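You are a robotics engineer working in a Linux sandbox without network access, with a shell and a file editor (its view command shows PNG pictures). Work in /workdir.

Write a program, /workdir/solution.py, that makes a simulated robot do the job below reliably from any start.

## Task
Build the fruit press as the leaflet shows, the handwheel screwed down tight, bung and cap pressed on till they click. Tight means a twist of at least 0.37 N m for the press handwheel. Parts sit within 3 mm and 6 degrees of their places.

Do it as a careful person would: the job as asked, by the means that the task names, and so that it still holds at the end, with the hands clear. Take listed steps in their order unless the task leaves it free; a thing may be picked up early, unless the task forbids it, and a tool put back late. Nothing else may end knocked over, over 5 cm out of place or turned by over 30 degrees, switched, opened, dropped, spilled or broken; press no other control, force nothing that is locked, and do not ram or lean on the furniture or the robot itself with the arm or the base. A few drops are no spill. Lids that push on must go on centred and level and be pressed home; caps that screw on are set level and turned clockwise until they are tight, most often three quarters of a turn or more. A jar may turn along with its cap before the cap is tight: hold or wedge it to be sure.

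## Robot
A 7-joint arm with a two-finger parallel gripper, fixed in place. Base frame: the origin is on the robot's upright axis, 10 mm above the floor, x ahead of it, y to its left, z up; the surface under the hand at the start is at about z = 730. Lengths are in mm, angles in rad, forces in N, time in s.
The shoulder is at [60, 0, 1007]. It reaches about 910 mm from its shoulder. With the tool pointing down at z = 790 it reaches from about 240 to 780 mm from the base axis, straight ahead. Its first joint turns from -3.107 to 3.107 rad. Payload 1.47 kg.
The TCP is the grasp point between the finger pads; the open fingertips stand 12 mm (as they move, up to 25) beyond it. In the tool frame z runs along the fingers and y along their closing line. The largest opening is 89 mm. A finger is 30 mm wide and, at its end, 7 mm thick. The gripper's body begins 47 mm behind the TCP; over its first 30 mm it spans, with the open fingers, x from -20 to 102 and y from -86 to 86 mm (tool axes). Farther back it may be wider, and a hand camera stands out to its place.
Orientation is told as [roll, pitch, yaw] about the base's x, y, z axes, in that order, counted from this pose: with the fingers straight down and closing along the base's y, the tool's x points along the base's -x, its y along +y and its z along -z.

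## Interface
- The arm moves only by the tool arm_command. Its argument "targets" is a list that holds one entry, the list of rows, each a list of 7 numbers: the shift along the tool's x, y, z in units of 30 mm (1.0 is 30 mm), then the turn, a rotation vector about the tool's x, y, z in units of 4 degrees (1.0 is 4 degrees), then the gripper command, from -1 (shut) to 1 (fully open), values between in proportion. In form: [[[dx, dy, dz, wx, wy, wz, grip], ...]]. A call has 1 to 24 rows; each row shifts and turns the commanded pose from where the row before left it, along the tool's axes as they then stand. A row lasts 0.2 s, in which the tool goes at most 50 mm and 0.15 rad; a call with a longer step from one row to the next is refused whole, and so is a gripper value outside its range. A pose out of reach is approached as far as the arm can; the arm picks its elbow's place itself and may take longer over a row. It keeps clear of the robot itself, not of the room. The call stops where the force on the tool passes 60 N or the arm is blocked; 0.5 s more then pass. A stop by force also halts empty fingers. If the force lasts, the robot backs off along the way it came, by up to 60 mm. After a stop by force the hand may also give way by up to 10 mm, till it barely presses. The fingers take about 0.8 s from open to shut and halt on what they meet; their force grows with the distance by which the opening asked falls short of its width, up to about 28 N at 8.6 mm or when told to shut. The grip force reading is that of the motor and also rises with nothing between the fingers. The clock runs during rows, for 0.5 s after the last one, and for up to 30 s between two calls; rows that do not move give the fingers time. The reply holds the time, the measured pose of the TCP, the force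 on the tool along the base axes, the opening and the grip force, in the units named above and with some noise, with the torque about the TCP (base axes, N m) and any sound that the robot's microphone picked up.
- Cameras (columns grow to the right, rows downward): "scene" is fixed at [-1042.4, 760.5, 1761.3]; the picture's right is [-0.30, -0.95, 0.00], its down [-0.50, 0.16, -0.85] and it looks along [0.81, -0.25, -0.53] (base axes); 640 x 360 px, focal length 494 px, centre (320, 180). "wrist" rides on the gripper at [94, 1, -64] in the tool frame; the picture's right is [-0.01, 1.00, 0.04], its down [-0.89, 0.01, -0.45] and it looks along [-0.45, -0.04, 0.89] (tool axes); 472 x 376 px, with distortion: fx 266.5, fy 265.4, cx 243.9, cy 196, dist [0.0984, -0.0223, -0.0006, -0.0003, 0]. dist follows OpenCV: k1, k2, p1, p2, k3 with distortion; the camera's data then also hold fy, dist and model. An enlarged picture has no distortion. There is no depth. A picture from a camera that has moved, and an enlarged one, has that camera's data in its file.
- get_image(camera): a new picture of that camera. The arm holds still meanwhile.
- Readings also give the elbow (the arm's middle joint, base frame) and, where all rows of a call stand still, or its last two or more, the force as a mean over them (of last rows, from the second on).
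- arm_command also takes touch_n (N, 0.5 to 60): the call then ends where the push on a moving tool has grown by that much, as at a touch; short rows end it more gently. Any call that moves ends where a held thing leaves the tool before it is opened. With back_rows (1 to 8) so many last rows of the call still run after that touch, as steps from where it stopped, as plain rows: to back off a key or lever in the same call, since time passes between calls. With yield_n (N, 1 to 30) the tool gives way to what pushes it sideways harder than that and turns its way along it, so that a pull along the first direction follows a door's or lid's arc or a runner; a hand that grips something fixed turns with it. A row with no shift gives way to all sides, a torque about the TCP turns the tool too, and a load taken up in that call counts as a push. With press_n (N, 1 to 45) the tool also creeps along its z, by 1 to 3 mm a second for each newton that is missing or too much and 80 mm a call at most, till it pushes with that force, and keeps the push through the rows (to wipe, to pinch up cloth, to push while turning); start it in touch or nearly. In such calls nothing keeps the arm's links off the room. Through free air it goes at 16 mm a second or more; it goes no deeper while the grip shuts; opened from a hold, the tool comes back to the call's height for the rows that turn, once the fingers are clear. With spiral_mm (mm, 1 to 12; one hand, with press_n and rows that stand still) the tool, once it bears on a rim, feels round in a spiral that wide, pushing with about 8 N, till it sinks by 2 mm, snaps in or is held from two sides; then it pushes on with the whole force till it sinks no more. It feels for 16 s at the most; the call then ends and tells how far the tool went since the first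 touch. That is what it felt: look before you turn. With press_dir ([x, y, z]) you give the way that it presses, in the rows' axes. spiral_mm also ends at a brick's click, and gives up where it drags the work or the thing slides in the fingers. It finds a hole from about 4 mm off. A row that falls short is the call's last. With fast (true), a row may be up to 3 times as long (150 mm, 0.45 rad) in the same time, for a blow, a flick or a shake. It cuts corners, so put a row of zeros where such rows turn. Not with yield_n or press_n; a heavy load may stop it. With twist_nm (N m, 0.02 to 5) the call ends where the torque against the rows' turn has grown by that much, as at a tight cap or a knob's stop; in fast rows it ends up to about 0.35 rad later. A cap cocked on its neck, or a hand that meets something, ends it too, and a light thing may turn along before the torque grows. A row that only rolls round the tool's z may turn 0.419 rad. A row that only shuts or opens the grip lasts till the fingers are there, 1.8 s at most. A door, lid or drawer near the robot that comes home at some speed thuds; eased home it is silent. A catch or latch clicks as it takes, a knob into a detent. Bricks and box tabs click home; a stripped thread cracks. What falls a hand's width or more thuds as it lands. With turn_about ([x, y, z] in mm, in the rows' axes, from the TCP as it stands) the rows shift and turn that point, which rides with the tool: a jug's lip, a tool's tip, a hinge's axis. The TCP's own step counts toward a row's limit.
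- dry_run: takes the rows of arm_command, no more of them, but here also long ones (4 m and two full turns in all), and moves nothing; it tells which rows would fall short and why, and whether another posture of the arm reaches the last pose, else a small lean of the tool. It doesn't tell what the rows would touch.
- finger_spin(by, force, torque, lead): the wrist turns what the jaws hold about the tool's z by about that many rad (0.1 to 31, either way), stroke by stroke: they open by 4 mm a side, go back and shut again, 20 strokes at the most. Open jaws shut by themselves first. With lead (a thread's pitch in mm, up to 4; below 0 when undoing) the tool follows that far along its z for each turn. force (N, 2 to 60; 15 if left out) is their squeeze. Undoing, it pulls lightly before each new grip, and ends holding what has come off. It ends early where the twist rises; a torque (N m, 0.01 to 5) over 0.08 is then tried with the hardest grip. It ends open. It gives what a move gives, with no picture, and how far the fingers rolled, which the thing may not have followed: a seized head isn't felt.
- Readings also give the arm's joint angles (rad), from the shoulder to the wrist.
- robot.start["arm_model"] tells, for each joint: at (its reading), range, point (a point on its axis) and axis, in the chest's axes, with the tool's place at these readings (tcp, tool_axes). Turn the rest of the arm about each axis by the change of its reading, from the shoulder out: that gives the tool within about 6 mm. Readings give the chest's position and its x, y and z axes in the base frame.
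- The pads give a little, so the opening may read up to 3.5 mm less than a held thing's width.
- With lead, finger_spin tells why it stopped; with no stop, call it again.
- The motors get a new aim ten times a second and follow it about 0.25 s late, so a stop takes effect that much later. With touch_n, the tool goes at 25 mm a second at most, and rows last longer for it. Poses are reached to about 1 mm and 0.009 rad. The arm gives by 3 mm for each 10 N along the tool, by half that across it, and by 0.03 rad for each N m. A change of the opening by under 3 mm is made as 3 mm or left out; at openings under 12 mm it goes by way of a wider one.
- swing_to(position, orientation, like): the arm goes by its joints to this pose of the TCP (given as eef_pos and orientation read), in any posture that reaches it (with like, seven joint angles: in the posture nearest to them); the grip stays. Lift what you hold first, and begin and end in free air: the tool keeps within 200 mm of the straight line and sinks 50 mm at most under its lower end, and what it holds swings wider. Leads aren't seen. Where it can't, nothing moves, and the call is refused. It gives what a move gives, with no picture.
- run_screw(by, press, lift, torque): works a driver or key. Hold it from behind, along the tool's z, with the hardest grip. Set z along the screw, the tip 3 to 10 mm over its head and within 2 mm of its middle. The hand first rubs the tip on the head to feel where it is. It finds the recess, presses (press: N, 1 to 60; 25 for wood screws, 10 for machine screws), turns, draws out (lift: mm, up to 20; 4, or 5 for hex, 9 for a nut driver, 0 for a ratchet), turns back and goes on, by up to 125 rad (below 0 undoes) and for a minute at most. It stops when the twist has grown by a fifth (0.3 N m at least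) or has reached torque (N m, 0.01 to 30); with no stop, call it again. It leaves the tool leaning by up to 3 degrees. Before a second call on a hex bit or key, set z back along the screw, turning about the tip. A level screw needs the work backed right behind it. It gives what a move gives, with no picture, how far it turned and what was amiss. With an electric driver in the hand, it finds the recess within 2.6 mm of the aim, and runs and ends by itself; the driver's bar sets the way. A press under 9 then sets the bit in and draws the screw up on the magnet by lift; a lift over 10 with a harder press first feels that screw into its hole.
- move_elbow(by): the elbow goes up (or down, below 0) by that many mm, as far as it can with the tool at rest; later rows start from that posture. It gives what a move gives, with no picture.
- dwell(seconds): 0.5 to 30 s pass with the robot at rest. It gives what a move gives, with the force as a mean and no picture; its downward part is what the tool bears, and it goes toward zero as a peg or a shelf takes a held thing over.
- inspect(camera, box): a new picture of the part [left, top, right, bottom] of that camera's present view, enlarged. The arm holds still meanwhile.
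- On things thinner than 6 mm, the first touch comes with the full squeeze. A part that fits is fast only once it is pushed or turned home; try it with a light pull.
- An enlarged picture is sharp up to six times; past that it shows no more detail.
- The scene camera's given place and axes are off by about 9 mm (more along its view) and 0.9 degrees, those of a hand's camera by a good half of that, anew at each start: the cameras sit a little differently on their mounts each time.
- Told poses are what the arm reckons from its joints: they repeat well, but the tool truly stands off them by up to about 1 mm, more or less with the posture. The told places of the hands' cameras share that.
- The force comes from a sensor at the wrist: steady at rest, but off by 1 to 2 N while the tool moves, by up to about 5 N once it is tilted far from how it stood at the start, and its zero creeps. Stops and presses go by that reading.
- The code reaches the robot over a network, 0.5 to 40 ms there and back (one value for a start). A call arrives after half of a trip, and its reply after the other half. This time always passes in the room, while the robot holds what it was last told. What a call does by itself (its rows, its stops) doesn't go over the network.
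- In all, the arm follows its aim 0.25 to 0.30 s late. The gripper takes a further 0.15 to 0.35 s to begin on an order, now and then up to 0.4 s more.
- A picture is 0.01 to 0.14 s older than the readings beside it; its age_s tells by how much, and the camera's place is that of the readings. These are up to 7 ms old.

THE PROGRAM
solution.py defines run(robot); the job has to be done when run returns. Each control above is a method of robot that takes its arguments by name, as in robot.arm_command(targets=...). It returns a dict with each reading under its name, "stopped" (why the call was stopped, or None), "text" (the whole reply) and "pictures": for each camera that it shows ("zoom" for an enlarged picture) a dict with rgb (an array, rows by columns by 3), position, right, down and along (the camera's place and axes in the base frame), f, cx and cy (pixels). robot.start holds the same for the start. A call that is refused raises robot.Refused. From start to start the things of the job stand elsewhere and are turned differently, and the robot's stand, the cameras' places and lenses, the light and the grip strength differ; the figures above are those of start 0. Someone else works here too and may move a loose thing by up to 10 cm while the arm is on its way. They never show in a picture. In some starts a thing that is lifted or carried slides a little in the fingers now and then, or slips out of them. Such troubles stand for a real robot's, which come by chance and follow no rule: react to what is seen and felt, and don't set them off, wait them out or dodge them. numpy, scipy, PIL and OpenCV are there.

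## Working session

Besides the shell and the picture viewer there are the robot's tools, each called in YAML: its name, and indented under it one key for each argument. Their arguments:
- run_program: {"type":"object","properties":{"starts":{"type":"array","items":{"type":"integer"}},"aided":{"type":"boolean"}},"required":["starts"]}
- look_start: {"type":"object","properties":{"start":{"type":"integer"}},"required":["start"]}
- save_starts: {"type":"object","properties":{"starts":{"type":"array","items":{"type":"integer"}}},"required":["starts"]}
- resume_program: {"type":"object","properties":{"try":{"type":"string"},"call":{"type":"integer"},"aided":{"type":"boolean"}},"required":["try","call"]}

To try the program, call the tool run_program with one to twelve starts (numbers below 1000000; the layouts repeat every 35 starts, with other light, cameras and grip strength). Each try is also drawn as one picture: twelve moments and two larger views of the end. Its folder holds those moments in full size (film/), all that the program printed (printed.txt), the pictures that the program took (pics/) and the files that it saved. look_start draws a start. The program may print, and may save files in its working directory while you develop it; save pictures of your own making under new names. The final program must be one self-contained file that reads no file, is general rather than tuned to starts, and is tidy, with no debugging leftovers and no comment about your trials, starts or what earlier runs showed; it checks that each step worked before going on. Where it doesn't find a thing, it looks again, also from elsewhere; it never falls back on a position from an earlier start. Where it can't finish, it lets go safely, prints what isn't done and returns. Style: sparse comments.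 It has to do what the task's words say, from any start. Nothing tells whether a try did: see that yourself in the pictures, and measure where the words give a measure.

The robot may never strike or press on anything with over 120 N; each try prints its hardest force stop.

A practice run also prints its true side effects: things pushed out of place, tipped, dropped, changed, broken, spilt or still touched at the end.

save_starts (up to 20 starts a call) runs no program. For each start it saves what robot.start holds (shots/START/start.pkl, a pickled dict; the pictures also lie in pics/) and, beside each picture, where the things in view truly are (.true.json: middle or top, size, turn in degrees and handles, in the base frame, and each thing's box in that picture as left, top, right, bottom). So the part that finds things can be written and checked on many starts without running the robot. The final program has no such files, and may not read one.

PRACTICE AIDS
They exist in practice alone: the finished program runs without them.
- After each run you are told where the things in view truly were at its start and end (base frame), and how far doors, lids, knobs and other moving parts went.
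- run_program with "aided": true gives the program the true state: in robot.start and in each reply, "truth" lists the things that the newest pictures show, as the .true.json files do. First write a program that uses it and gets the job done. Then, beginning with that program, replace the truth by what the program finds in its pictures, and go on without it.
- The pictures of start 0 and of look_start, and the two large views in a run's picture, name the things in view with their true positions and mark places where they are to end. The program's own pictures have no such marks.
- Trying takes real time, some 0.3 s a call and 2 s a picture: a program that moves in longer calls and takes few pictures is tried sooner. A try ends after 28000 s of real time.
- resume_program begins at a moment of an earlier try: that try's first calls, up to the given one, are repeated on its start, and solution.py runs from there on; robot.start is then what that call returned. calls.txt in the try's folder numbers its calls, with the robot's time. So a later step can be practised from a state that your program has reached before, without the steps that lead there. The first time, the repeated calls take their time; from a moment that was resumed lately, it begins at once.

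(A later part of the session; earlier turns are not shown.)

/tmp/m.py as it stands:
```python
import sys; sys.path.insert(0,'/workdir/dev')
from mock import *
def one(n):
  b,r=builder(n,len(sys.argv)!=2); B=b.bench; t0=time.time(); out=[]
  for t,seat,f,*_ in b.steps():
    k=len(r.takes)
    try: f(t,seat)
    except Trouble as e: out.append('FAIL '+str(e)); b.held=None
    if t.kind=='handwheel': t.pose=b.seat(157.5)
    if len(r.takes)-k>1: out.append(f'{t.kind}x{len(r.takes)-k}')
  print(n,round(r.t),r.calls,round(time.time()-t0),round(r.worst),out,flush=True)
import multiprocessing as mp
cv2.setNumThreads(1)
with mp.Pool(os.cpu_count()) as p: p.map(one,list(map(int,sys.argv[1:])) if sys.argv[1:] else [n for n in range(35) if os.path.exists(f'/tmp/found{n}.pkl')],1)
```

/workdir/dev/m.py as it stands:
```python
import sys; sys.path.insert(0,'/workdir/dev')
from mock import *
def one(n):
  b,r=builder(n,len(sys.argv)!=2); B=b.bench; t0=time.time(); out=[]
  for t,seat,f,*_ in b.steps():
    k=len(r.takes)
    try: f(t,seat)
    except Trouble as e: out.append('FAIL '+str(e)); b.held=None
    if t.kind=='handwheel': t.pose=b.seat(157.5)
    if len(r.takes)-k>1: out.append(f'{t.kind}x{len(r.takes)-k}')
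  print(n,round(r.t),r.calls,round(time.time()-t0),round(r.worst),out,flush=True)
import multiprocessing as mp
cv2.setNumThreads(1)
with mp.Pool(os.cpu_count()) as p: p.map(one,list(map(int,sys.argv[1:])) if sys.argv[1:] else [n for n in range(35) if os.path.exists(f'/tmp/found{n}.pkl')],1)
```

```bash
cd /workdir && cat dev/mock.py && OMP_NUM_THREADS=1 OPENBLAS_NUM_THREADS=1 python3 dev/m.py 15 2>&1 | head -40; OMP_NUM_THREADS=1 OPENBLAS_NUM_THREADS=1 python3 dev/m.py 27 2>&1 | head -10
```

```text
from data import *
import sol
class Fake:
    class Refused(Exception): pass
    def __init__(s,n):
        s.start=pickle.load(open(f'/workdir/shots/{n}/start.pkl','rb')); s.pose=Pose(s.start['eef_pos'],FINGERS_DOWN); s.w=89; s.t=0; s.calls=0; s.grab=0; s.b=None; s.worst=0
    def reply(s,stopped=None,heard=None):
        s.calls+=1
        return dict(t=round(s.t),eef_pos=s.pose.p.tolist(),orientation=Rotation.from_matrix(s.pose.R@FINGERS_DOWN).as_euler('xyz'),width=s.w,ft_force=[0,0,0],moment=[0,0,0],stopped=stopped,heard=heard,text='',**{'joint angles':[0]*7,'elbow':[100,0,1290]})
    def arm_command(s,targets,**o):
        assert 1<=len(targets[0])<=24
        for r in targets[0]:
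            r=np.array(r); assert np.linalg.norm(r[:3])*30<=50 and (np.linalg.norm(r[3:6])*4*DEG<=.15 or not r[3:5].any()) and abs(r[6])<=1
            s.pose=s.pose@Pose(r[:3]*30,turn(r[3:6]*4*DEG)); s.t+=.2; s.w=max((r[6]+1)*44.5,s.grab if r[6]==-1 else 0)
            s.worst=max(s.worst,stretch(s.pose))
            if 'touch_n' in o and s.b.held and ((s.pose@s.b.hold)@(s.b.held.frame*s.b.held.size))[:,2].min()<s.b.bench.table: return s.reply('as much as was asked')
        s.t+=.5; return s.reply(heard='click' if 'press_n' in o else None)
    def dry_run(s,targets): assert len(targets[0])<=24; s.calls+=1; return dict(text='')
    def swing_to(s,**k): return s.reply()
    def dwell(s,**k): return s.reply()
def builder(n,quiet=True):
    r=Fake(n); b=Builder(r); r.b=b; B=b.bench; T=loadfound(n)
    B.base=T[0]; B.size=B.base.size; B.table=T[1].pose.p[2]; rack=T[2]
    B.things=T[:2]+[Thing('rack',rack.pose,B.size)]+[Thing('stave',Pose(rack.at(q),rack.pose.R),B.size) for q in RACK_SLOTS]+T[3:]
    B.extent=cv2.convexHull(np.vstack([t.at(t.frame)[:,:2] for t in B.things]).astype(np.float32))
    az=azimuth(B.base.pose.p); r.pose=Pose(polar(az,500,1140),hand_axes(az)); b.arm.read(r.reply()); b.arm.resync()
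    b.camera.zoom=lambda *a:None; sol.fit=lambda *a,**k:.5; sol.dump=lambda *a:None
    if quiet: sol.print=lambda *a,**k:None
    take=b.take
    def t2(thing,g): r.grab=g.width; take(thing,g); r.takes.append((thing.kind,g))
    b.take=t2; r.takes=[]
    return b,r
   plan 16.0 [ -0.  738.8 771.4   0.6   0.6  -0.8] [ -0.  717.9 778.2  -2.1   0.5  -0.3]
   check bung 0.50 [0. 0. 0.] yaw 0.0 tilt 90.0 s 1.000
   grip w 19.6 of 19.6 [-0. -0. -0.] [0 0 0]
   hold 0.50 foot [0. 0. 0.] turn [0. 0. 0.] s 1.000
   down [ 0.   0.  -0.7]
   plan 1.5 [ -0.  727.2 789.6   0.    0.   -0.3] [ -0.  727.2 789.6   0.    0.   -0.3]
   check bung 0.50 [0. 0. 0.] yaw 0.0 tilt 0.0 s 1.000
   grip w 19.6 of 19.6 [-0.  0.  0.] [0 0 0]
   hold 0.50 foot [0. 0. 0.] turn [0. 0. 0.] s 1.000
   down [ 0.   0.  -0.7]
   plan 1.5 [ -0.  727.2 789.6   0.    0.   -0.3] [ -0.  727.2 789.6   0.    0.   -0.3]
   check bung 0.50 [0. 0. 0.] yaw 0.0 tilt 0.0 s 1.000
   grip w 19.6 of 19.6 [-0. -0.  0.] [0 0 0]
   hold 0.50 foot [0. 0. 0.] turn [0. 0. 0.] s 1.000
   down [ 0.   0.  -0.7]
   plan 1.5 [ -0.  727.2 789.6   0.    0.   -0.3] [ -0.  727.2 789.6   0.    0.   -0.3]
   check bung 0.50 [0. 0. 0.] yaw 0.0 tilt 0.0 s 1.000
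   grip w 19.6 of 19.6 [-0. -0.  0.] [0 0 0]
   hold 0.50 foot [0. 0. 0.] turn [0. 0. 0.] s 1.000
   down [ 0.   0.  -0.7]
   plan 1.5 [ -0.  727.2 789.6   0.    0.   -0.3] [ -0.  727.2 789.6   0.    0.   -0.3]
   check bung 0.50 [0. 0. 0.] yaw 0.0 tilt 0.0 s 1.000
   grip w 19.6 of 19.6 [-0. -0.  0.] [0 0 0]
   hold 0.50 foot [0. 0. 0.] turn [0. 0. 0.] s 1.000
   down [ 0.   0.  -0.7]
   plan 4.2 [ -1.2 551.2 777.9  -1.4  -0.7  -0.1] [ -0.4 564.6 857.6   1.3   0.6  -0.2]
   check drain grid 0.50 [0. 0. 0.] yaw 0.0 tilt 0.0 s 1.000
   grip w 22.5 of 22.5 [ 0.  0. -0.] [0 0 0]
   hold 0.50 foot [0. 0. 0.] turn [0. 0. 0.] s 1.000
   base 0.50 [0. 0. 0.] 0.00
   probe [0. 0. 0.] False [ 0.  0. -6.] [0 0 0]
   lower -0.0 [0 0 0]
   plan 1.7 [  0.  585.5 846.6  -0.7  -0.3  -0.3] [ -0.3 535.7 872.4   0.4   0.2  -0.4]
   check stave 0.50 [0. 0. 0.] yaw 0.0 tilt 0.0 s 1.000
   grip w 9.6 of 9.6 [-0.  0.  0.] [0 0 0]
   hold 0.50 foot [0. 0. 0.] turn [0. 0. 0.] s 1.000
   base 0.50 [0. 0. 0.] 0.00
   probe [0. 0. 0.] False [ 0.  0. -7.] [0 0 0]
   lower -4.0 [0 0 0]
   plan 1.4 [  0.1 540.  846.6  -0.8  -0.3  -0.3] [ -0.3 514.3 872.4   1.1   0.4  -0.2]
   plan 4.5 [ -0.2 363.5 770.    1.8   0.6   0.2] [  0.6 588.  850.5   1.4   0.6  -0.1]
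   check drain grid 0.50 [0. 0. 0.] yaw 0.0 tilt 0.0 s 1.000
   grip w 22.7 of 22.7 [ 0.  0. -0.] [0 0 0]
   hold 0.50 foot [0. 0. 0.] turn [0. 0. 0.] s 1.000
   base 0.50 [0. 0. 0.] 0.00
   probe [0. 0. 0.] False [ 0.  0. -6.] [0 0 0]
   lower 0.0 [0 0 0]
   plan 0.9 [  1.  631.6 839.   -0.9  -0.3  -0.3] [  0.7 538.2 865.    1.    0.4  -0.2]
   check stave 0.50 [0. 0. 0.] yaw 0.0 tilt 0.0 s 1.000
   grip w 9.6 of 9.6 [-0.  0.  0.] [0 0 0]
```

```bash
cd /workdir; for r in 042_start4 042_start1; do echo == $r; cut -c1-200 runs/$r/printed.txt | grep -v "^ *$" | head -60; done
```

```text
== 042_start4
   untwist [-0.372, -0.215, 1.414, 1.974, -0.461, 1.251, 1.754]
cal 4890 [ -2.4   0.5  -2.5   0.4  -2.7  -4.1 735.4] 0.42
hoop 0.20 [377.4  22.  745. ]
pressing plate 0.21 [538.4  56.4 763.5]
block 0.23 [ 659.4 -124.3  744.8]
block 0.18 [346.9 367.7 744.8]
handwheel 0.14 [ 625.6 -197.1  743.9]
thrust ring 0.19 [310.8 230.7 739.2]
bung 0.13 [ 419.8 -141.9  744.9]
cap 0.20 [417.3 418.2 744.8]
drain grid 0.19 [ 490.4 -215.7  742.9]
bung 51.7
   plan 3.4 [ -0.4 396.3 763.7   2.2   0.8   0.6] [ -0.2 518.8 770.    0.7  -0.4   0.4]
   check bung 0.68 [0.  0.6 0.1] yaw 0.2 tilt 90.0 s 1.003
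   grip w 18.4 of 19.2 [-0.3 -0.4 -0.5] [-0.1  0.1  0.1]
   hold 0.50 foot [ 0.4 -0.  -0.5] turn [-0.   1.7  0. ] s 0.996
   down [-0.1  0.1  0.4]
   plan 3.5 [ -0.2 504.4 779.7  -0.1   0.    0. ] [  0.4 458.  811.2   0.1   0.    0. ]
   check bung 0.58 [0.9 0.8 0. ] yaw 0.0 tilt 0.0 s 1.001
   grip w 18.8 of 19.2 [ 0.1 -0.3 -0. ] [0.1 0.1 0.1]
   hold 0.57 foot [-0.9 -0.   0.1] turn [-0.  -0.4  0. ] s 0.995
   base 0.49 [-0.5  0.4  0.2] -0.01
   probe [0. 0. 0.] True [ 0.7 -0.1  0. ] [-0.3  0.3  1.8]
   hold 0.63 foot [ 0.5 -0.  -0.2] turn [-0.   0.3 -0. ] s 1.000
   base 0.41 [-0.1  0.1  0.3] -0.03
   probe [0. 0. 0.] True [ 0.9  0.1 -0.1] [-0.1  0.2  1.4]
   hold 0.60 foot [ 0.  -0.   0.3] turn [-0.   0.5  0. ] s 1.002
   base 0.45 [-0.7  0.4  0.3] -0.01
   probe [1.4 0.  0. ] True [ 2.1 -0.6  0.3] [-0.1  0.4  1.3]
   probe [0.7 1.2 0. ] True [2.  0.1 0.1] [-0.4  0.   1.6]
   probe [-0.7  1.2  0. ] True [0.8 1.1 0. ] [-0.2 -0.1  1.2]
   probe [-1.4  0.   0. ] True [-0.6  1.1  0.1] [-0.2  0.4  1.2]
   probe [-0.7 -1.2  0. ] True [-0.7 -1.   0.4] [0.7 0.6 1.6]
   probe [ 0.7 -1.2  0. ] True [ 1.1 -1.2  0.1] [-0.2  0.2  1.6]
   hold 0.59 foot [ 0.1  0.1 -0.1] turn [-0.  -0.3  0. ] s 1.001
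   base 0.41 [-0.2  0.4  0.3] -0.05
   probe [2.8 0.  0. ] True [ 2.9 -1.6  0.5] [-0.2  0.2  0.7]
   probe [2.4 1.4 0. ] True [ 3.  -0.1  0.7] [-0.3  0.4  0.8]
   probe [1.4 2.4 0. ] True [2.4 1.  0.4] [-0.3  0.2  1.1]
   probe [0.  2.8 0. ] True [1.4 2.9 0.7] [0.1 0.2 0.3]
   probe [-1.4  2.4  0. ] True [0.5 2.5 0.3] [-0.2  0.1  1.2]
   probe [-2.4  1.4  0. ] True [-0.8  2.3  0.3] [-0.2  0.2  1.3]
   probe [-2.8  0.   0. ] True [-1.8  1.  -0.1] [0.1 0.2 1.3]
   probe [-2.4 -1.4  0. ] True [-2.6 -0.4  0.4] [0.2 0.6 2. ]
   probe [-1.4 -2.4  0. ] True [-1.7 -1.3 -0.1] [-0.3  0.2  1.8]
   probe [-0.  -2.8  0. ] True [-0.9 -2.5  0.3] [-0.1  0.4  1.1]
   probe [ 1.4 -2.4  0. ] True [ 0.3 -3.2  0.6] [-0.2 -0.1  0.5]
   probe [ 2.4 -1.4  0. ] True [ 2.  -3.1  0.7] [-0.1  0.2  0.4]
bung: the bung would not go in
   hold 0.59 foot [-0.9  0.   0. ] turn [ 0.  -2.7  0. ] s 1.003
   down [ 0.2 -0.   0.3]
   plan 3.5 [  0.2 608.7 779.7   0.1   0.    0. ] [  0.4 458.  811.2   0.1   0.    0. ]
   check bung 0.63 [ 0.9  0.  -0.1] yaw 0.0 tilt 0.0 s 1.000
   grip w 18.8 of 19.2 [0.2 0.2 0.3] [-0.2  0.3  0. ]
   hold 0.54 foot [-1.1 -0.2  0.4] turn [0.  0.1 0. ] s 0.994
   base 0.48 [-0.7  0.3  0.2] -0.01
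   probe [0. 0. 0.] True [ 1.1 -0.6  0.1] [-0.6  0.2  1.5]
   hold 0.62 foot [ 0.5  0.  -0.1] turn [-0.   0.9  0. ] s 1.001
   base 0.41 [-0.4  0.3  0.3] -0.04
   probe [0. 0. 0.] True [0.9 0.2 0.2] [-0.3  0.2  1.2]
== 042_start1
   untwist [-1.262, -0.548, 1.485, 1.939, -0.11, 1.162, 1.478]
cal 3998 [ -2.8   2.7   0.3  -2.5   3.5   0.2 748.2] 0.38
hoop 0.17 [ 458.7 -304.3  758.6]
pressing plate 0.12 [ 647.2 -251.8  778.8]
block 0.15 [ 653.4 -510.5  758.4]
block 0.14 [ 614.6 -371.6  758.4]
handwheel 0.06 [ 722.2 -419.8  757.4]
thrust ring 0.17 [420.4 112.4 752.2]
bung 0.05 [403.3  28.4 758.5]
cap 0.14 [564.8  96.7 758.4]
drain grid 0.17 [ 462.4 -535.5  756.3]
bung 62.9
   plan 3.4 [  0.1 347.2 775.4  -0.8  -0.   -0. ] [ -0.4 407.4 775.4  -1.9  -0.   -0. ]
   check bung 0.64 [ 0.1 -0.6 -0. ] yaw 1.1 tilt 90.0 s 1.000
   grip w 20.0 of 20.9 [ 0.1 -0.  -0.2] [ 0.1 -0.1  0.3]
   hold 0.66 foot [-0.7  0.1  0.1] turn [-0.   0.5  0. ] s 0.996
   down [ 0.4  0.1 -0.3]
   plan 5.0 [ -0.4 401.8 776.4   1.3   0.9  -0.3] [  0.3 596.9 788.6   1.2  -0.5   0.2]
   check bung 0.64 [-1.6 -0.5 -0. ] yaw 0.0 tilt 90.0 s 1.001
   grip w 20.0 of 20.9 [ 0.1 -0.2  0.2] [ 0.3 -0.7  0.5]
   hold 0.46 foot [ 0.6 -0.1 -0.4] turn [-0.   2.2  0. ] s 0.995
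   down [ 0.4 -0.2  0.2]
   plan 3.5 [  0.3 591.2 794.1  -0.    0.    0. ] [ -0.  465.  828.6   0.4   0.    0. ]
   check bung 0.61 [ 0.3  0.5 -0. ] yaw 0.0 tilt 0.0 s 1.000
   grip w 20.0 of 21.0 [-0.   0.  -0.6] [-0.2 -0.2  0.6]
   hold 0.61 foot [-1.   0.3  0.2] turn [ 0.  -1.3  0. ] s 1.001
   base 0.38 [-0.2 -0.1  0.2] 0.04
   probe [0. 0. 0.] True [ 1.  -0.  -0.1] [-0.2 -0.2  2.6]
   hold 0.58 foot [ 0.3  0.1 -0.1] turn [0.  0.2 0. ] s 1.001
   base 0.41 [-0.2 -0.2  0.2] 0.04
   probe [0. 0. 0.] True [ 1.  -0.3  0.2] [-0.1 -0.1  2.3]
   hold 0.61 foot [ 0.5  0.2 -1.3] turn [ 0.  -0.1  0. ] s 0.992
   base 0.43 [-0.7  0.4  0.2] 0.03
   probe [1.4 0.  0. ] True [ 1.9 -0.7  1. ] [0.4 0.4 2.1]
   probe [0.7 1.2 0. ] True [2.3 0.9 1. ] [-0.2 -0.2  2.1]
   probe [-0.7  1.2  0. ] True [1.1 0.9 0.6] [-0.2 -0.3  1.7]
   probe [-1.4  0.   0. ] True [ 0.1 -0.   0.9] [0.1 0.  2.1]
   probe [-0.7 -1.2  0. ] True [ 0.4 -1.3  1. ] [-0.1  0.   1.5]
   probe [ 0.7 -1.2  0. ] True [ 1.6 -1.6  1. ] [0.1 0.1 2.5]
   hold 0.64 foot [-0.7  0.   0. ] turn [-0.  -1.1 -0. ] s 1.000
   base 0.44 [-1.   0.1  0.2] 0.03
   probe [2.8 0.  0. ] True [ 3.2 -1.2  1.3] [-0.2 -0.1  1.4]
   probe [2.4 1.4 0. ] True [3.5 0.7 1.1] [-0.1  0.1  1. ]
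   probe [1.4 2.4 0. ] True [2.5 1.2 1.4] [ 0.  -0.1  0.8]
   probe [0.  2.8 0. ] True [1.3 2.2 1.5] [ 0.1 -0.1  1.1]
   probe [-1.4  2.4  0. ] True [0.6 2.7 1.2] [0.  0.1 0.6]
   probe [-2.4  1.4  0. ] True [-0.4  1.9  0.9] [0.  0.2 1.6]
   probe [-2.8  0.   0. ] True [-0.9  0.5  1. ] [0.2 0.4 1.9]
   probe [-2.4 -1.4  0. ] True [-1.1 -0.8  0.9] [-0.2  0.2  1.8]
   probe [-1.4 -2.4  0. ] True [-1.  -2.2  1.1] [0.  0.1 1.6]
   probe [-0.  -2.8  0. ] True [-0.2 -3.   1.2] [-0.1  0.2  0.8]
   probe [ 1.4 -2.4  0. ] True [ 1.1 -2.9  1.3] [0.  0.3 1.2]
   probe [ 2.4 -1.4  0. ] True [ 2.4 -2.6  1.2] [-0.2  0.3  0.8]
bung: the bung would not go in
   hold 0.63 foot [-0.2 -0.1 -0.1] turn [-0.  -1.4  0. ] s 1.002
   down [ 0.9 -0.3  1.3]
   plan 3.5 [  0.3 591.2 794.1  -0.    0.    0. ] [ -0.  465.  828.6   0.4   0.    0. ]
   check bung 0.62 [ 1.6 -0.  -0.1] yaw 0.0 tilt 0.0 s 0.999
   grip w 19.6 of 21.0 [-0.4  0.6 -0.1] [0.1 0.4 0.3]
   hold 0.60 foot [-1.   0.1  0.2] turn [ 0. -2. -0.] s 1.002
```

View /workdir/runs/042_start13/film.png

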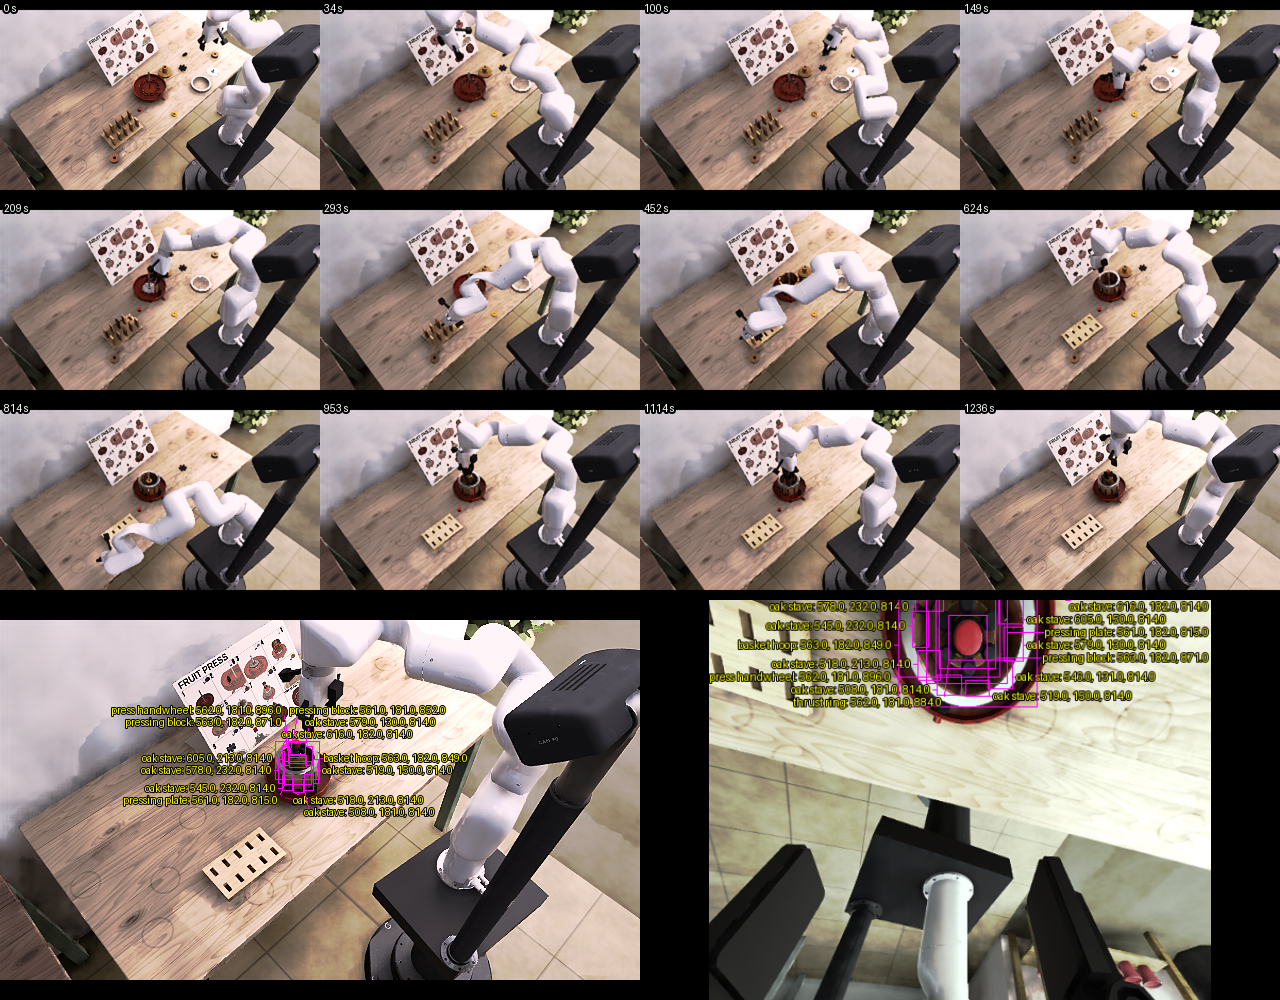

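```bash
cd /workdir && for r in 042_start13 042_start17; do echo == $r; cut -c1-230 runs/$r/printed.txt | grep -v "^ *$" | awk '/^bung [0-9]+\.[0-9]$/{p=1} /^grid /{p=0} p' | grep -v "plan\|check\|hold\|grip\|base" | head -50; done; for r in runs/027_start*; do echo $r; grep -m8 "probe\|press\|heard" $r/printed.txt | cut -c1-150; done
```

```text
== 042_start13
bung 59.8
   down [ 0.6  0.7 -1.1]
   probe [0. 0. 0.] True [-0.3 -0.1 -2. ] [-1.3 -0.1  0. ]
   probe [0. 0. 0.] True [-0.6 -0.  -2.5] [-1.5 -0.6 -0.6]
   started [-0.8 -0.5 -3.9] [-2.2 -0.6  9.2]
   top 76.4 15 [-0.4 -0.2 -3.6]    heard snap 152.2
20 [-0.6 -0.3 -5.2] top 71.7
== 042_start17
bung 52.2
   down [ 0.1 -0.3 -0.5]
   down [ 0.1 -0.1 -0.8]
   untwist [-0.845, 1.559, 1.381, 1.258, -0.492, 1.136, -1.496]
   probe [0. 0. 0.] True [ 0.4 -0.2 -1.7] [-0.2  0.1  0.4]
   probe [0. 0. 0.] True [ 0.1 -0.2 -1.9] [0.1 0.2 0.6]
   probe [1.4 0.  0. ] True [ 1.6 -0.4 -0.3] [0.2 0.3 0.4]
   probe [0.7 1.2 0. ] True [ 1.7  1.  -0.2] [0.1 0.2 0.3]
   probe [-0.7  1.2  0. ] True [ 1.1  0.8 -0.9] [0.5 0.5 0.4]
   probe [-1.4  0.   0. ] True [-0.4  0.2 -2. ] [0.3 0.5 0.6]
   probe [-0.7 -1.2  0. ] True [-0.2 -0.4 -1.9] [0.5 0.2 0.5]
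   probe [ 0.7 -1.2  0. ] True [ 1.  -0.9 -0.6] [0.2 0.3 0.6]
   probe [2.8 0.  0. ] True [ 2.9 -1.4 -0.1] [-0.2  0.2  0.5]
   probe [2.4 1.4 0. ] True [3.3 0.1 0. ] [-0.3  0.2  0.5]
   probe [1.4 2.4 0. ] True [3.2 1.7 0.1] [-0.2  0.   0.4]
   probe [0.  2.8 0. ] True [ 1.6  2.5 -0.1] [-0.2  0.   0.1]
   probe [-1.4  2.4  0. ] True [ 0.6  2.4 -0.7] [ 0.2  0.1 -0.1]
   probe [-2.4  1.4  0. ] True [-0.4  2.3 -1.1] [-0.1  0.3  0.4]
   probe [-2.8  0.   0. ] False [-2.   0.8 -1.6] [-0.7 -0.3  4. ]
   started [-0.9 -0.2 -3.5] [ 1.5 -0.   7.3]
   top 76.8 15 [-0.2 -0.3 -2.4]    heard snap 228.3
20 [-0.6 -0.6 -6.6] top 71.3
runs/027_start13
pressing plate 0.21 [623.3  15.8 767.6]
   press 10 [ 0.5  0.1 -3.2] [-2.7 -0.9  8.2] None
   heard snap 131.6
   press 20 [ 0.2  0.1 -7.7] [-3.5 -1.4 14.5] None
   press 30 [ 0.2  0.1 -7.8] [-6.3 -3.2 28. ] None
   press 45 [  0.8   0.7 -10. ] [-8.5 -5.4 40.8] None
   press 1 [  0.8   0.5 -10. ] [-1.3 -0.5 10.8] None
   probe [0. 0. 0.] False [ 0.2  0.1 -6.5] [-1.1 -0.8 -0.8]
runs/027_start17
pressing plate 0.15 [688.2 254.3 767.9]
   press 10 [ 0.9  0.7 -3.1] [-3.4 -2.1  8.2] None
   press 20 [ 3.5  2.1 -5.4] [-3.6 -2.  15.8] None
   press 30 [ 4.5  2.9 -8.1] [-5.7 -3.3 25.6] None
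   press 45 [  5.2   3.2 -10.9] [-9.9 -5.1 39.5] None
   press 1 [  5.2   2.6 -10.5] [ 1.8  2.2 12.5] None
   probe [0. 0. 0.] False [ 0.2  0.1 -5.9] [ 0.6 -0.2 -2. ]
   probe [0. 0. 0.] False [ 0.2  0.  -6.8] [-0.9  0.3 -0.5]
runs/027_start4
pressing plate 0.18 [538.5  56.3 763.4]
   press 10 [ 0.3  0.2 -0.9] [-1.2 -0.8  7.8] None
   press 20 [-0.2 -0.1 -2.5] [-4. -3. 17.] None
   heard snap 120.0
   press 30 [ 1.6  1.2 -7.6] [-2.6 -2.6 23.5] None
   press 45 [ 1.6  1.5 -7.8] [-3.6 -3.6 40.4] None
   press 1 [ 1.7  1.2 -7.6] [ 1.9  1.6 12.2] None
   probe [0. 0. 0.] False [ 0.3  0.3 -5.3] [ 0.2  0.1 -1.3]
runs/027_start5
pressing plate 0.16 [510.1   1.8 773.4]
   press 10 [-0.3  0.7 -3.1] [-5.   0.1  8.7] None
   press 20 [ 0.7  0.4 -6.2] [-6.7 -1.2 15.7] None
   heard snap 123.8
   press 30 [ 0.6  0.5 -8.1] [-11.7  -3.5  27.8] None
   press 45 [  2.    0.4 -11.1] [-15.2  -5.1  40.6] None
   press 1 [  1.8   0.4 -11. ] [0.6 0.6 7.3] None
   probe [0. 0. 0.] False [ 0.1 -0.3 -5.8] [-0.1  1.1 -0.7]
```

```bash
cd /workdir && for r in 042_start13 042_start17; do echo == $r; cut -c1-200 runs/$r/printed.txt | grep -v "^ *$" | awk '/^grid /{p=1} p' | grep -v "^   \(plan\|check\|hold\|grip\|base\|lower\|spread\)\|probe.*False" ; done
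```

```text
== 042_start13
grid 156.2
stave 186.1
stave 209.4
   probe [0. 0. 0.] True [ 0.   0.1 -2. ] [-0.6 -0.4 -0.1]
   probe [0. 0. 0.] True [-0.2  0.3 -1.1] [ 0.1 -0.4  0.4]
   probe [1.4 0.  0. ] True [ 1.6  0.9 -0.5] [-0.4 -0.4  0.1]
   probe [0.7 1.2 0. ] True [-0.2  1.7 -0. ] [ 0.1  0.  -0.6]
   probe [-0.7  1.2  0. ] True [-0.5  0.6 -1. ] [ 0.1 -0.2  0.5]
stave 261.4
stave 286.2
stave 313.5
stave 339.2
stave 365.0
   probe [0. 0. 0.] True [-0.3  0.3 -1.7] [-0.1 -0.5 -0.1]
stave 398.4
stave 422.8
stave 447.4
stave: the stave does not go down
   down [ 0.4 -0.5  2.3]
hoop 500.3
   hoop released at 4.4 [ 1.7 -1.2  4.6]
   touch -0.7   touch 12.3   touch 2.0   touch 2.1   pressed [-0.7  2.6  2.2  2.1]
   hoop 0.40 [4.2 1.8 0.2]
   nudge False [2.6 0.9 0.9]
   hoop 0.43 [1.9 0.5 0.2]
   nudge False [3.  0.3 1.2]
   hoop 0.42 [1.7 0.3 0.1]
   nudge False [2.8 0.6 1.1]
   hoop 0.43 [2.  0.1 0.2]
   nudge False [2.7 0.1 1.1]
   hoop 0.43 [ 1.1 -0.5  0.2]
   touch 1.9   touch 2.4   touch 2.2   touch 2.1   pressed [1.9 2.4 2.1 2.1]
   hoop 0.42 [2.2 0.1 0.2]
   nudge False [1.9 0.  0.6]
   hoop 0.42 [1.7 0.3 0.2]
   nudge False [2.4 0.3 0.6]
   hoop 0.43 [1.4 0.8 0.2]
   nudge False [1.1 2.  0.5]
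   hoop 0.42 [1.  0.3 0.2]
plate 780.9
block 807.6
block 839.5
ring 869.3
handwheel 894.5
handwheel: the fingers did not close on the handwheel
   look_for handwheel ['0.13'] [511.3 -65.6 748.1] [-68.9  31.4   8.5]
   probe [0. 0. 0.] True [ 1.3 -0.2 -0.8] [0.5 0.8 0.1]
   probe [0. 0. 0.] True [ 0.5 -0.1  0.6] [0.5 0.4 0. ]
   probe [1.4 0.  0. ] True [ 2.3  0.  -1.8] [2.1 0.2 0.1]
   probe [0.7 1.2 0. ] True [ 1.9  0.2 -1.4] [ 2.  -0.4  0.8]
   probe [-0.7  1.2  0. ] True [-0.5  1.7  1. ] [-0.5 -0.1  0.6]
   probe [-1.4  0.   0. ] True [-2.   0.1  1.1] [-0.7  0.5  0.9]
   probe [-0.7 -1.2  0. ] True [-1.1 -0.6  1.1] [-0.6  0.3  0.6]
   probe [ 0.7 -1.2  0. ] True [ 1.2 -1.1 -0.3] [0.6 1.4 0. ]
   turn 86 179.6 [ 0.4 -3.7  0.1] [ 3.  -0.6  1. ] 0.02
   turn 159 176.9 [-1.8 -2.2 -0.1] [-6.4 -5.   1.8] 0.02
   regrip 0.8 [-0.7 -0.4  0.3] [-1.6 -0.6  0.7]
   turn 238 172.9 [-0.7 -0.4  0.5] [-2.8 -1.8  0.6] 0.02
   regrip 0.8 [-0.5 -0.5  0.9] [-1.8 -0.6  0.6]
   turn 239 169.0 [-0.6 -0.   0.8] [-3.9 -1.7  2.1] 0.02
   regrip 0.8 [-0.6 -0.3  0.6] [-1.5 -0.5  0.9]
   turn 240 165.0 [-0.7 -0.3  0.6] [-4.4 -1.3  1.1] 0.03
   regrip 0.8 [-0.5 -0.5 -0.6] [-2.2 -0.1  1.1]
   turn 240 161.0 [-0.6 -0.1 -0.6] [-6.2 -1.2  2.5] 0.03
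   regrip 0.8 [-0.1 -0.6 -0.3] [-2.1 -0.7  1. ]
   turn 112 159.1 [-1.  -0.5 -0.5] [-3.7 -2.7  2.2] 0.03
   STOPPED 1104.4 stopped in row 9: the torque grew by the amount asked; the commanded pose is now the measu [560.9 180.9 915.4] ['fit_part', 'screw_wheel', 'screw_down', 'turn_wheel', 'send']
   turn 36 158.5 [-0.9 -0.  -0.5] [-0.2 -1.   0. ] 0.05
   regrip 0.8 [-0.2 -0.7  0.3] [-1.9 -0.7  0.9]
0.10/0.0 0.17/0.0 0.18/0.0 0.12/0.0 0.12/0.0 0.24/0.0 0.27/0.0 0.33/0.0 0.22/0.0 0.16/0.0 0.22/0.0 0.23/0.0 0.36/0.0 0.08/0.0 0.27/0.0 0.07/0.0 0.23/0.0 0.29/0.0 0.23/0.0 0.40/0.0 0.46/0.0 0.43/0.0 0.
cap 1188.1
   heard snap 1208.4
   started [-0.7 -0.6 -8.6] [0.3 0.2 6.9]
   top 196.1 15 [-0.7  0.2 -2.5] top 196.1
END [560.1 180.1 739.6] 0.9394598461558634 -165.1754848765769
   untwist [-0.101, -0.307, 0.412, 2.115, 0.155, 1.011, -0.094]
== 042_start17
grid 232.3
stave 264.8
stave 288.3
stave 315.5
stave 342.4
stave 370.4
stave 397.1
stave 421.3
stave 444.8
stave 468.6
stave 494.2
   probe [0. 0. 0.] True [-0.1  0.3 -1.9] [-1.9  0.6 -0.2]
   probe [0. 0. 0.] True [ 0.3  0.4 -2.3] [-2.   0.7 -0.5]
   probe [1.4 0.  0. ] True [ 0.8  0.9 -2.2] [-2.1  0.9 -0.5]
   probe [0.7 1.2 0. ] True [ 0.4  1.7 -2.2] [-2.6  0.5 -0.3]
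   probe [-0.7  1.2  0. ] True [-0.4  0.9 -2.7] [-2.   0.4  0.2]
hoop 551.5
   hoop released at 4.4 [-1.7 -0.6  2.3]
   touch 1.6   touch 1.7   touch 2.0   touch 1.8   pressed [1.5 2.  1.7 1.7]
   hoop 0.39 [ 3.5 -3.3  0.2]
   nudge False [-0.1 -0.1 -0.3]
   hoop 0.40 [1.1 1.4 0.2]
   nudge False [ 0.   0.3 -0.6]
   hoop 0.43 [ 1.2 -0.4  0.2]
   touch 2.0   touch 1.7   touch 1.6   touch 1.7   pressed [1.7 1.6 1.6 1.7]
   hoop 0.41 [-2.8  0.2  0.2]
   nudge False [-1.  -0.1  0. ]
   hoop 0.39 [0.5 0.5 0.1]
plate 781.8
block 814.7
block 851.4
ring 881.2
handwheel 907.2
   turn 86 183.6 [ 1.2 -2.8  1.2] [ 1.1 -3.5  1. ] -0.01
   turn 169 180.8 [-2.3 -8.4 -0.3] [-10.4 -14.4   2. ] 0.03
   regrip 0.9 [-3.  -2.7 -0.2] [-6.8 -6.   2.5]
   turn 234 176.9 [-2.  -7.1 -0.3] [ -7.4 -12.1   2. ] 0.01
   regrip 0.9 [-2.5 -3.3  0.2] [-4.9 -5.4  2. ]
   turn 237 172.9 [-1.4 -5.6 -0.2] [ -8.2 -10.4   1.2] 0.01
   regrip 0.9 [-2.  -3.8  0.1] [-6.2 -7.   2.6]
   turn 238 169.0 [-1.5 -5.3 -0.2] [ -7.2 -10.4   1.8] 0.02
   regrip 0.9 [-1.6 -4.   0.8] [-5.1 -5.7  2.7]
   turn 238 165.0 [-1.3 -4.9  0.9] [-5.8 -9.   2. ] 0.01
   regrip 0.9 [-1.8 -3.9  0.4] [-5.2 -6.   1.9]
   STOPPED 1056.2 stopped in row 23: the torque grew by the amount asked; the commanded pose is now the meas [530.6 347.3 928. ] ['fit_part', 'screw_wheel', 'screw_down', 'turn_wheel', 'send']
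   turn 167 162.2 [-0.8 -4.4  0.1] [ 0.5  1.1 -0.2] -0.23
   STOPPED 1057.0 stopped in row 2: the torque grew by the amount asked; the commanded pose is now the measu [530.7 347.2 927.9] ['fit_part', 'screw_wheel', 'screw_down', 'turn_wheel', 'send']
   turn 1 162.2 [-0.7 -4.3  0. ] [-0.9 -0.6  0.6] -0.43
   STOPPED 1057.8 stopped in row 2: the torque grew by the amount asked; the commanded pose is now the measu [529.4 347.6 927.7] ['fit_part', 'screw_wheel', 'screw_down', 'turn_wheel', 'send']
   turn -0 162.2 [-2.  -4.  -0.2] [-2.3 -1.1  0.4] 0.17
   STOPPED 1058.7 stopped in row 2: the torque grew by the amount asked; the commanded pose is now the measu [530.6 346.8 927.8] ['fit_part', 'screw_wheel', 'screw_down', 'turn_wheel', 'send']
   turn 1 162.2 [-0.8 -4.7 -0.1] [ 2.4  0.7 -0.2] 0.11
   STOPPED 1059.5 stopped in row 2: the torque grew by the amount asked; the commanded pose is now the measu [529.4 347.5 927.7] ['fit_part', 'screw_wheel', 'screw_down', 'turn_wheel', 'send']
   turn 0 162.2 [-2.  -4.1 -0.2] [-2.5 -0.5 -0.4] 0.08
   STOPPED 1060.3 stopped in row 2: the torque grew by the amount asked; the commanded pose is now the measu [530.2 347.1 927.9] ['fit_part', 'screw_wheel', 'screw_down', 'turn_wheel', 'send']
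   turn 1 162.2 [-1.2 -4.4  0. ] [ 0.1 -0.8 -0.4] -0.23
   STOPPED 1061.1 stopped in row 2: the torque grew by the amount asked; the commanded pose is now the measu [529.2 347.4 927.6] ['fit_part', 'screw_wheel', 'screw_down', 'turn_wheel', 'send']
   turn 0 162.2 [-2.2 -4.2 -0.3] [-2.4 -0.8  0.9] -0.11
   STOPPED 1061.9 stopped in row 2: the torque grew by the amount asked; the commanded pose is now the measu [529.9 347.3 927.4] ['fit_part', 'screw_wheel', 'screw_down', 'turn_wheel', 'send']
   turn -0 162.2 [-1.5 -4.2 -0.5] [ 0.  -0.9 -0.1] 0.32
   STOPPED 1062.7 stopped in row 2: the torque grew by the amount asked; the commanded pose is now the measu [529.8 347.3 927.4] ['fit_part', 'screw_wheel', 'screw_down', 'turn_wheel', 'send']
   turn 0 162.2 [-1.6 -4.2 -0.5] [0.1 0.1 0.5] -0.11
   STOPPED 1063.5 stopped in row 2: the torque grew by the amount asked; the commanded pose is now the measu [529.9 347.3 927.4] ['fit_part', 'screw_wheel', 'screw_down', 'turn_wheel', 'send']
   turn -0 162.2 [-1.5 -4.3 -0.5] [-0.2 -0.9  0.3] 0.3
   STOPPED 1064.3 stopped in row 2: the torque grew by the amount asked; the commanded pose is now the measu [529.4 347.5 927.2] ['fit_part', 'screw_wheel', 'screw_down', 'turn_wheel', 'send']
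   turn -0 162.2 [-2.  -4.1 -0.7] [-2.5 -1.1  1.3] 0.04
handwheel: the handwheel does not run down
handwheel: the handwheel does not show where it was
   sits_at 0.27 [ 0.4 -0.6 -0. ]
   look_for handwheel ['0.00'] [672.5 351.8 746.8] [141.3   0.3   9. ]
   STOPPED 1106.7 stopped in row 1: the arm was blocked (arm near the robot's body); the commanded pose is n [-223.8  482.8 1137.4] ['look_for', 'scan', 'go', 'follow', 'send']
   follow stopped: t: 1106.7
eef_pos: [-223.8, 482.8, 1137.4]
orientation: [0.0, 0.217, -2.604]
ft_force: [-0.2, -0.6, -1.0]
moment: [0.12, -0.06, -0.01]
width: 88.8
grasp_force: 0.1
joint angles: [1.737, 0.452, 0.73, 1.054, -0.513, 1.784, 1.785]
elbow: [-0.9, 155.1, 1253.9]
joints allow a turn about the tool's z of: [0.0, -5.061]
chest position: [0.2, 0.1, 1007.1]
chest axes: [[1.0, 0.0, 0.0], [0.0, 1.0, 0.0], [0.0
handwheel: stopped in row 1: the arm was blocked (arm near the robot's body); the commanded pose is now the measured one
   sits_at 0.26 [ 0.2 -0.4  0.1]
   look_for handwheel ['0.00'] [672.1 349.8 746.8] [140.8  -1.6   9. ]
   look_for handwheel ['0.01'] [-105.4  182.5  746.8] [-636.7 -168.9    9. ]
handwheel: the handwheel cannot be found
   untwist [-0.199, 0.939, 1.264, 0.764, -0.349, 1.857, -1.524]
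   sits_at 0.26 [ 0.1 -0.1  0. ]
   look_for handwheel ['0.00'] [673.7 352.3 746.8] [142.5   0.9   9. ]
   look_for handwheel ['0.01'] [-106.5  181.7  746.8] [-637.8 -169.8    9. ]
handwheel: the handwheel cannot be found
   sits_at 0.26 [ 0.3 -0.3 -0. ]
   look_for handwheel ['0.00'] [466.3 524.4 746.8] [-65.  172.9   9. ]
   look_for handwheel ['0.01'] [-104.3  182.9  746.8] [-635.6 -168.6    9. ]
handwheel: the handwheel cannot be found
Stopped: the handwheel cannot be found. Not fitted: handwheel, cap.
END [529.9 347.9 737.7] 1.0042852852590347 -90.8693268489642
   untwist [-0.616, -0.218, 1.14, 1.887, 0.257, 1.058, -0.185]
```

```bash
cd /workdir && grep "idle" runs/042_start13/printed.txt; awk '/^stave 447/{p=1} /^hoop 500/{p=0} p' runs/042_start13/printed.txt | cut -c1-130; grep "^   base" runs/042_start13/printed.txt | cut -c8-60 | paste -sd' ' | cut -c1-900;  awk '/^handwheel 907/{p=1} /regrip/{if(p)exit} p' runs/042_start17/printed.txt | cut -c1-130; grep -n "110[3-9]\.\|111[0-5]\." runs/042_start13/calls.txt | head -12 | cut -c1-150;  grep -n "105[0-8]\." runs/042_start17/calls.txt | head -8 | cut -c1-150
```

```text
0.10/0.0 0.17/0.0 0.18/0.0 0.12/0.0 0.12/0.0 0.24/0.0 0.27/0.0 0.33/0.0 0.22/0.0 0.16/0.0 0.22/0.0 0.23/0.0 0.36/0.0 0.08/0.0 0.27/0.0 0.07/0.0 0.23/0.0 0.29/0.0 0.23/0.0 0.40/0.0 0.46/0.0 0.43/0.0 0.31/0.0 0.20/0.0 0.55/0.0 idle -0.01
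stave 447.4
   plan 1.2 [  1.  619.  841.7  -0.9  -0.3  -0.3] [  0.4 487.6 867.    0.8   0.3  -0.3]
   check stave 0.55 [-0.6  0.6 -0. ] yaw 2.2 tilt 0.9 s 0.999
   grip w 9.5 of 9.4 [0.5 0.1 0. ] [-0.6 -0.   0.1]
   hold 0.59 foot [-0.4 -1.3  0.1] turn [-0.3  0.1 -0.1] s 1.006
   base 0.51 [-0.3 -0.1 -0. ] 0.02
   probe [0. 0. 0.] False [-0.  -1.2 -6.7] [-0.8  0.2  0.6]
   lower 3.4 [-1.4  0.1  0.9]
stave: the stave does not go down
   hold 0.51 foot [ 0.7  1.  -0.1] turn [ 0.2 -0.3  0.1] s 0.997
   down [ 0.4 -0.5  2.3]
   plan 1.2 [  0.6 633.3 836.    0.9   0.4  -0.3] [  0.4 487.6 867.    0.8   0.3  -0.3]
   check stave 0.67 [ 0.3 -1.2 -0.1] yaw 0.6 tilt 0.5 s 0.998
   grip w 9.5 of 9.4 [-0.1 -0.2  0.5] [-1.3  0.3  0.6]
   hold 0.71 foot [-0.2 -0.  -0.2] turn [-0.   0.3 -0. ] s 0.994
   base 0.50 [ 0.1 -0.2  0. ] 0.01
   probe [0. 0. 0.] False [-0.3 -0.3 -7.6] [-1.2  0.3  0.4]
   lower 0.7 [-1.1  0.2  0.9]
 0.57 [ 0.1 -0.5  0.1] 0.02  0.58 [-0.  -0.4  0. ] 0.02  0.65 [0.2 0.4 0.1] -0.01  0.55 [-0.3 -0.  -0. ] 0.00  0.53 [0.1 0.2 0.1] -0.00  0.52 [0.2 0.2 0.1] 0.00  0.54 [0.3 0.2 0.1] -0.01  0.53 [0.3 0.3 0.1] 0.01  0.54 [-0.1  0.   0.1] 0.02  0.53 [-0.1 -0.2  0.1] 0.01  0.49 [-0.4  0.2  0. ] 0.01  0.52 [ 0.5  0.2 -0. ] 0.02  0.51 [0.2 0.  0. ] 0.02  0.51 [ 0.3 -0.2 -0.1] 0.02  0.50 [ 0.1 -0.2 -0. ] 0.00  0.51 [-0.3 -0.1 -0. ] 0.02  0.50 [ 0.1 -0.2  0. ] 0.01  0.43 [ 0.3 -0.5  0.1] -0.02  0.83 [-0.3 -0.   0. ] 0.00  0.68 [0. 0. 0.] -0.02  0.66 [0.1 0.4 0.1] 0.01  0.61 [ 0.5 -0.4  0. ] 0.00  0.59 [ 0.5 -0.3  0.1] 0.01  0.60 [ 0.3 -0.3  0.1] -0.00  0.59 [ 0.4 -0.3  0.1] -0.01  0.61 [ 0.4 -0.1  0. ] -0.00  0.53 [2.1 0.6 0.1] 0.00
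handwheel 907.2
   plan 1.4 [ -0.  704.7 765.    0.2   0.    0. ] [  0.6 584.7 949.8  -0.1   0.    0. ]
   check handwheel 0.47 [ 3.   1.4 -0.4] yaw 0.1 tilt 0.0 s 0.993
   grip w 51.2 of 50.3 [0.1 0.1 0.2] [ 0.1 -0.4  0.1]
   hold 0.34 foot [ 0.6  0.4 -0.8] turn [-0.   0.9 -0. ] s 0.998
   base 0.57 [ 0.6  0.2 -0. ] -0.01
   probe [0. 0. 0.] False [ 0.8 -0.4 -2.9] [1.2 0.2 0.5]
   turn 86 183.6 [ 1.2 -2.8  1.2] [ 1.1 -3.5  1. ] -0.01
   plan 0.6 [  0.6 585.3 949.4   0.5   0.    0. ] [  0.6 585.3 949.4   0.5   0.    0. ]
   check handwheel 0.41 [ 0.9  3.1 -0.6] yaw 0.4 tilt 0.0 s 0.987
   grip w 51.2 of 50.3 [ 0.1  0.6 -0.4] [ 1.9  0.1 -0.1]
   turn 169 180.8 [-2.3 -8.4 -0.3] [-10.4 -14.4   2. ] 0.03
822:822 1104.4 s arm_command
823:823 1105.7 s arm_command
824:824 1109.7 s arm_command
825:825 1110.4 s arm_command
826:826 1111.4 s dwell
827:827 1112.4 s dwell
828:828 1114.2 s arm_command
829:829 1115.0 s arm_command
752:752 1051.1 s arm_command
753:753 1056.2 s arm_command
754:754 1057.0 s arm_command
755:755 1057.8 s arm_command
756:756 1058.7 s arm_command
```

```bash
cd /workdir
grep -n " 894\.5 " runs/042_start13/calls.txt; grep -n " 907\.2 " runs/042_start17/calls.txt; awk '$2>925 && $2<1010' runs/042_start13/calls.txt | awk '{printf "%s:%s:%s ", $1,$2,substr($4,1,3)}'; ls runs/042_start13/*.pkl | grep "/s[0-9]" | tail -3; cat dev/e15.py; cat dev/tr.py
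```

```text
683:683 894.5 s arm_command
679:679 907.2 s arm_command
713:925.8:arm 714:927.0:arm 715:929.9:arm 716:930.7:arm 717:930.7:ins 718:930.8:ins 719:931.8:arm 720:932.5:arm 721:934.5:arm 722:935.2:arm 723:936.4:arm 724:937.1:arm 725:937.9:arm 726:937.9:ins 727:937.9:ins 728:939.0:arm 729:939.7:arm 730:941.6:arm 731:942.3:arm 732:943.5:arm 733:944.2:arm 734:945.0:arm 735:945.0:ins 736:945.0:ins 737:946.1:arm 738:946.8:arm 739:949.1:arm 740:950.0:arm 741:950.7:arm 742:952.8:arm 743:953.6:arm 744:954.3:arm 745:956.0:arm 746:956.8:arm 747:957.5:arm 748:959.2:arm 749:960.0:arm 750:960.7:arm 751:962.4:arm 752:963.1:arm 753:963.9:arm 754:965.8:arm 755:966.5:arm 756:967.7:arm 757:968.4:arm 758:969.2:arm 759:969.2:ins 760:969.2:ins 761:970.3:arm 762:971.2:arm 763:973.1:arm 764:974.5:arm 765:978.2:arm 766:979.4:arm 767:980.7:arm 768:981.8:arm 769:982.0:dry 770:982.0:dry 771:986.1:arm 772:986.1:ins 773:987.1:arm 774:988.6:arm 775:990.5:arm 776:995.0:arm 777:996.6:arm 778:1001.9:arm 779:1004.2:arm 780:1005.0:arm 781:1006.0:dwe 782:1007.0:dwe 783:1008.8:arm runs/042_start13/s16.pkl
runs/042_start13/s17.pkl
runs/042_start13/s18.pkl
def run(robot):
    b=load_state(robot,'/workdir/runs/027_start4/wheel.pkl'); a=b.arm; B=b.bench; w=B.all('handwheel')[0]
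    b.start_wheel(w); b.screw_down(w); b.tighten_wheel(); b.let_go(w.pose,22); b.go_neutral()
    top=b.seat(SPINDLE_TOP)
    c=B.all('cap')[0]; b.start_fit(c,top); b.press_home(c); b.hoop_offset()
    for _ in b.standpoints(top.p,170,[(1.5,.6)]): b.camera.zoom(top.p-15*UP,40)
    show_truth(b)
def show_truth(b,tag=''):
    B=b.bench; T=b.arm.robot.get_image(camera='wrist').get('truth') or []
    if isinstance(T,dict): T=T.get('things',T)
    c=B.base.pose.p; out={}
    for t in T:
        p=np.array(t['centre'])-c
        if np.hypot(*p[:2])>110: continue
        if 'stave' in t['name']:
            k=int(round((np.arctan2(p[1],p[0])-B.base.pose.yaw)/(np.pi/5)))%10; an=B.base.pose.yaw+k*np.pi/5; q=p@yawed(an)
            out[k]='%d:%.1f,%.1f,%.0f y%.0f t%s'%(k,q[0]-57*B.size,q[1],q[2]-79*B.size,(t['yaw']-an/DEG)%180-90,t['tilt'])
        else: out[10+p[2]]='%s %s y%.0f t%s'%(t['name'][-5:],p/[1,1,B.size],t['yaw'],t['tilt'])
    print(tag,' | '.join(out[k] for k in sorted(out)))
```

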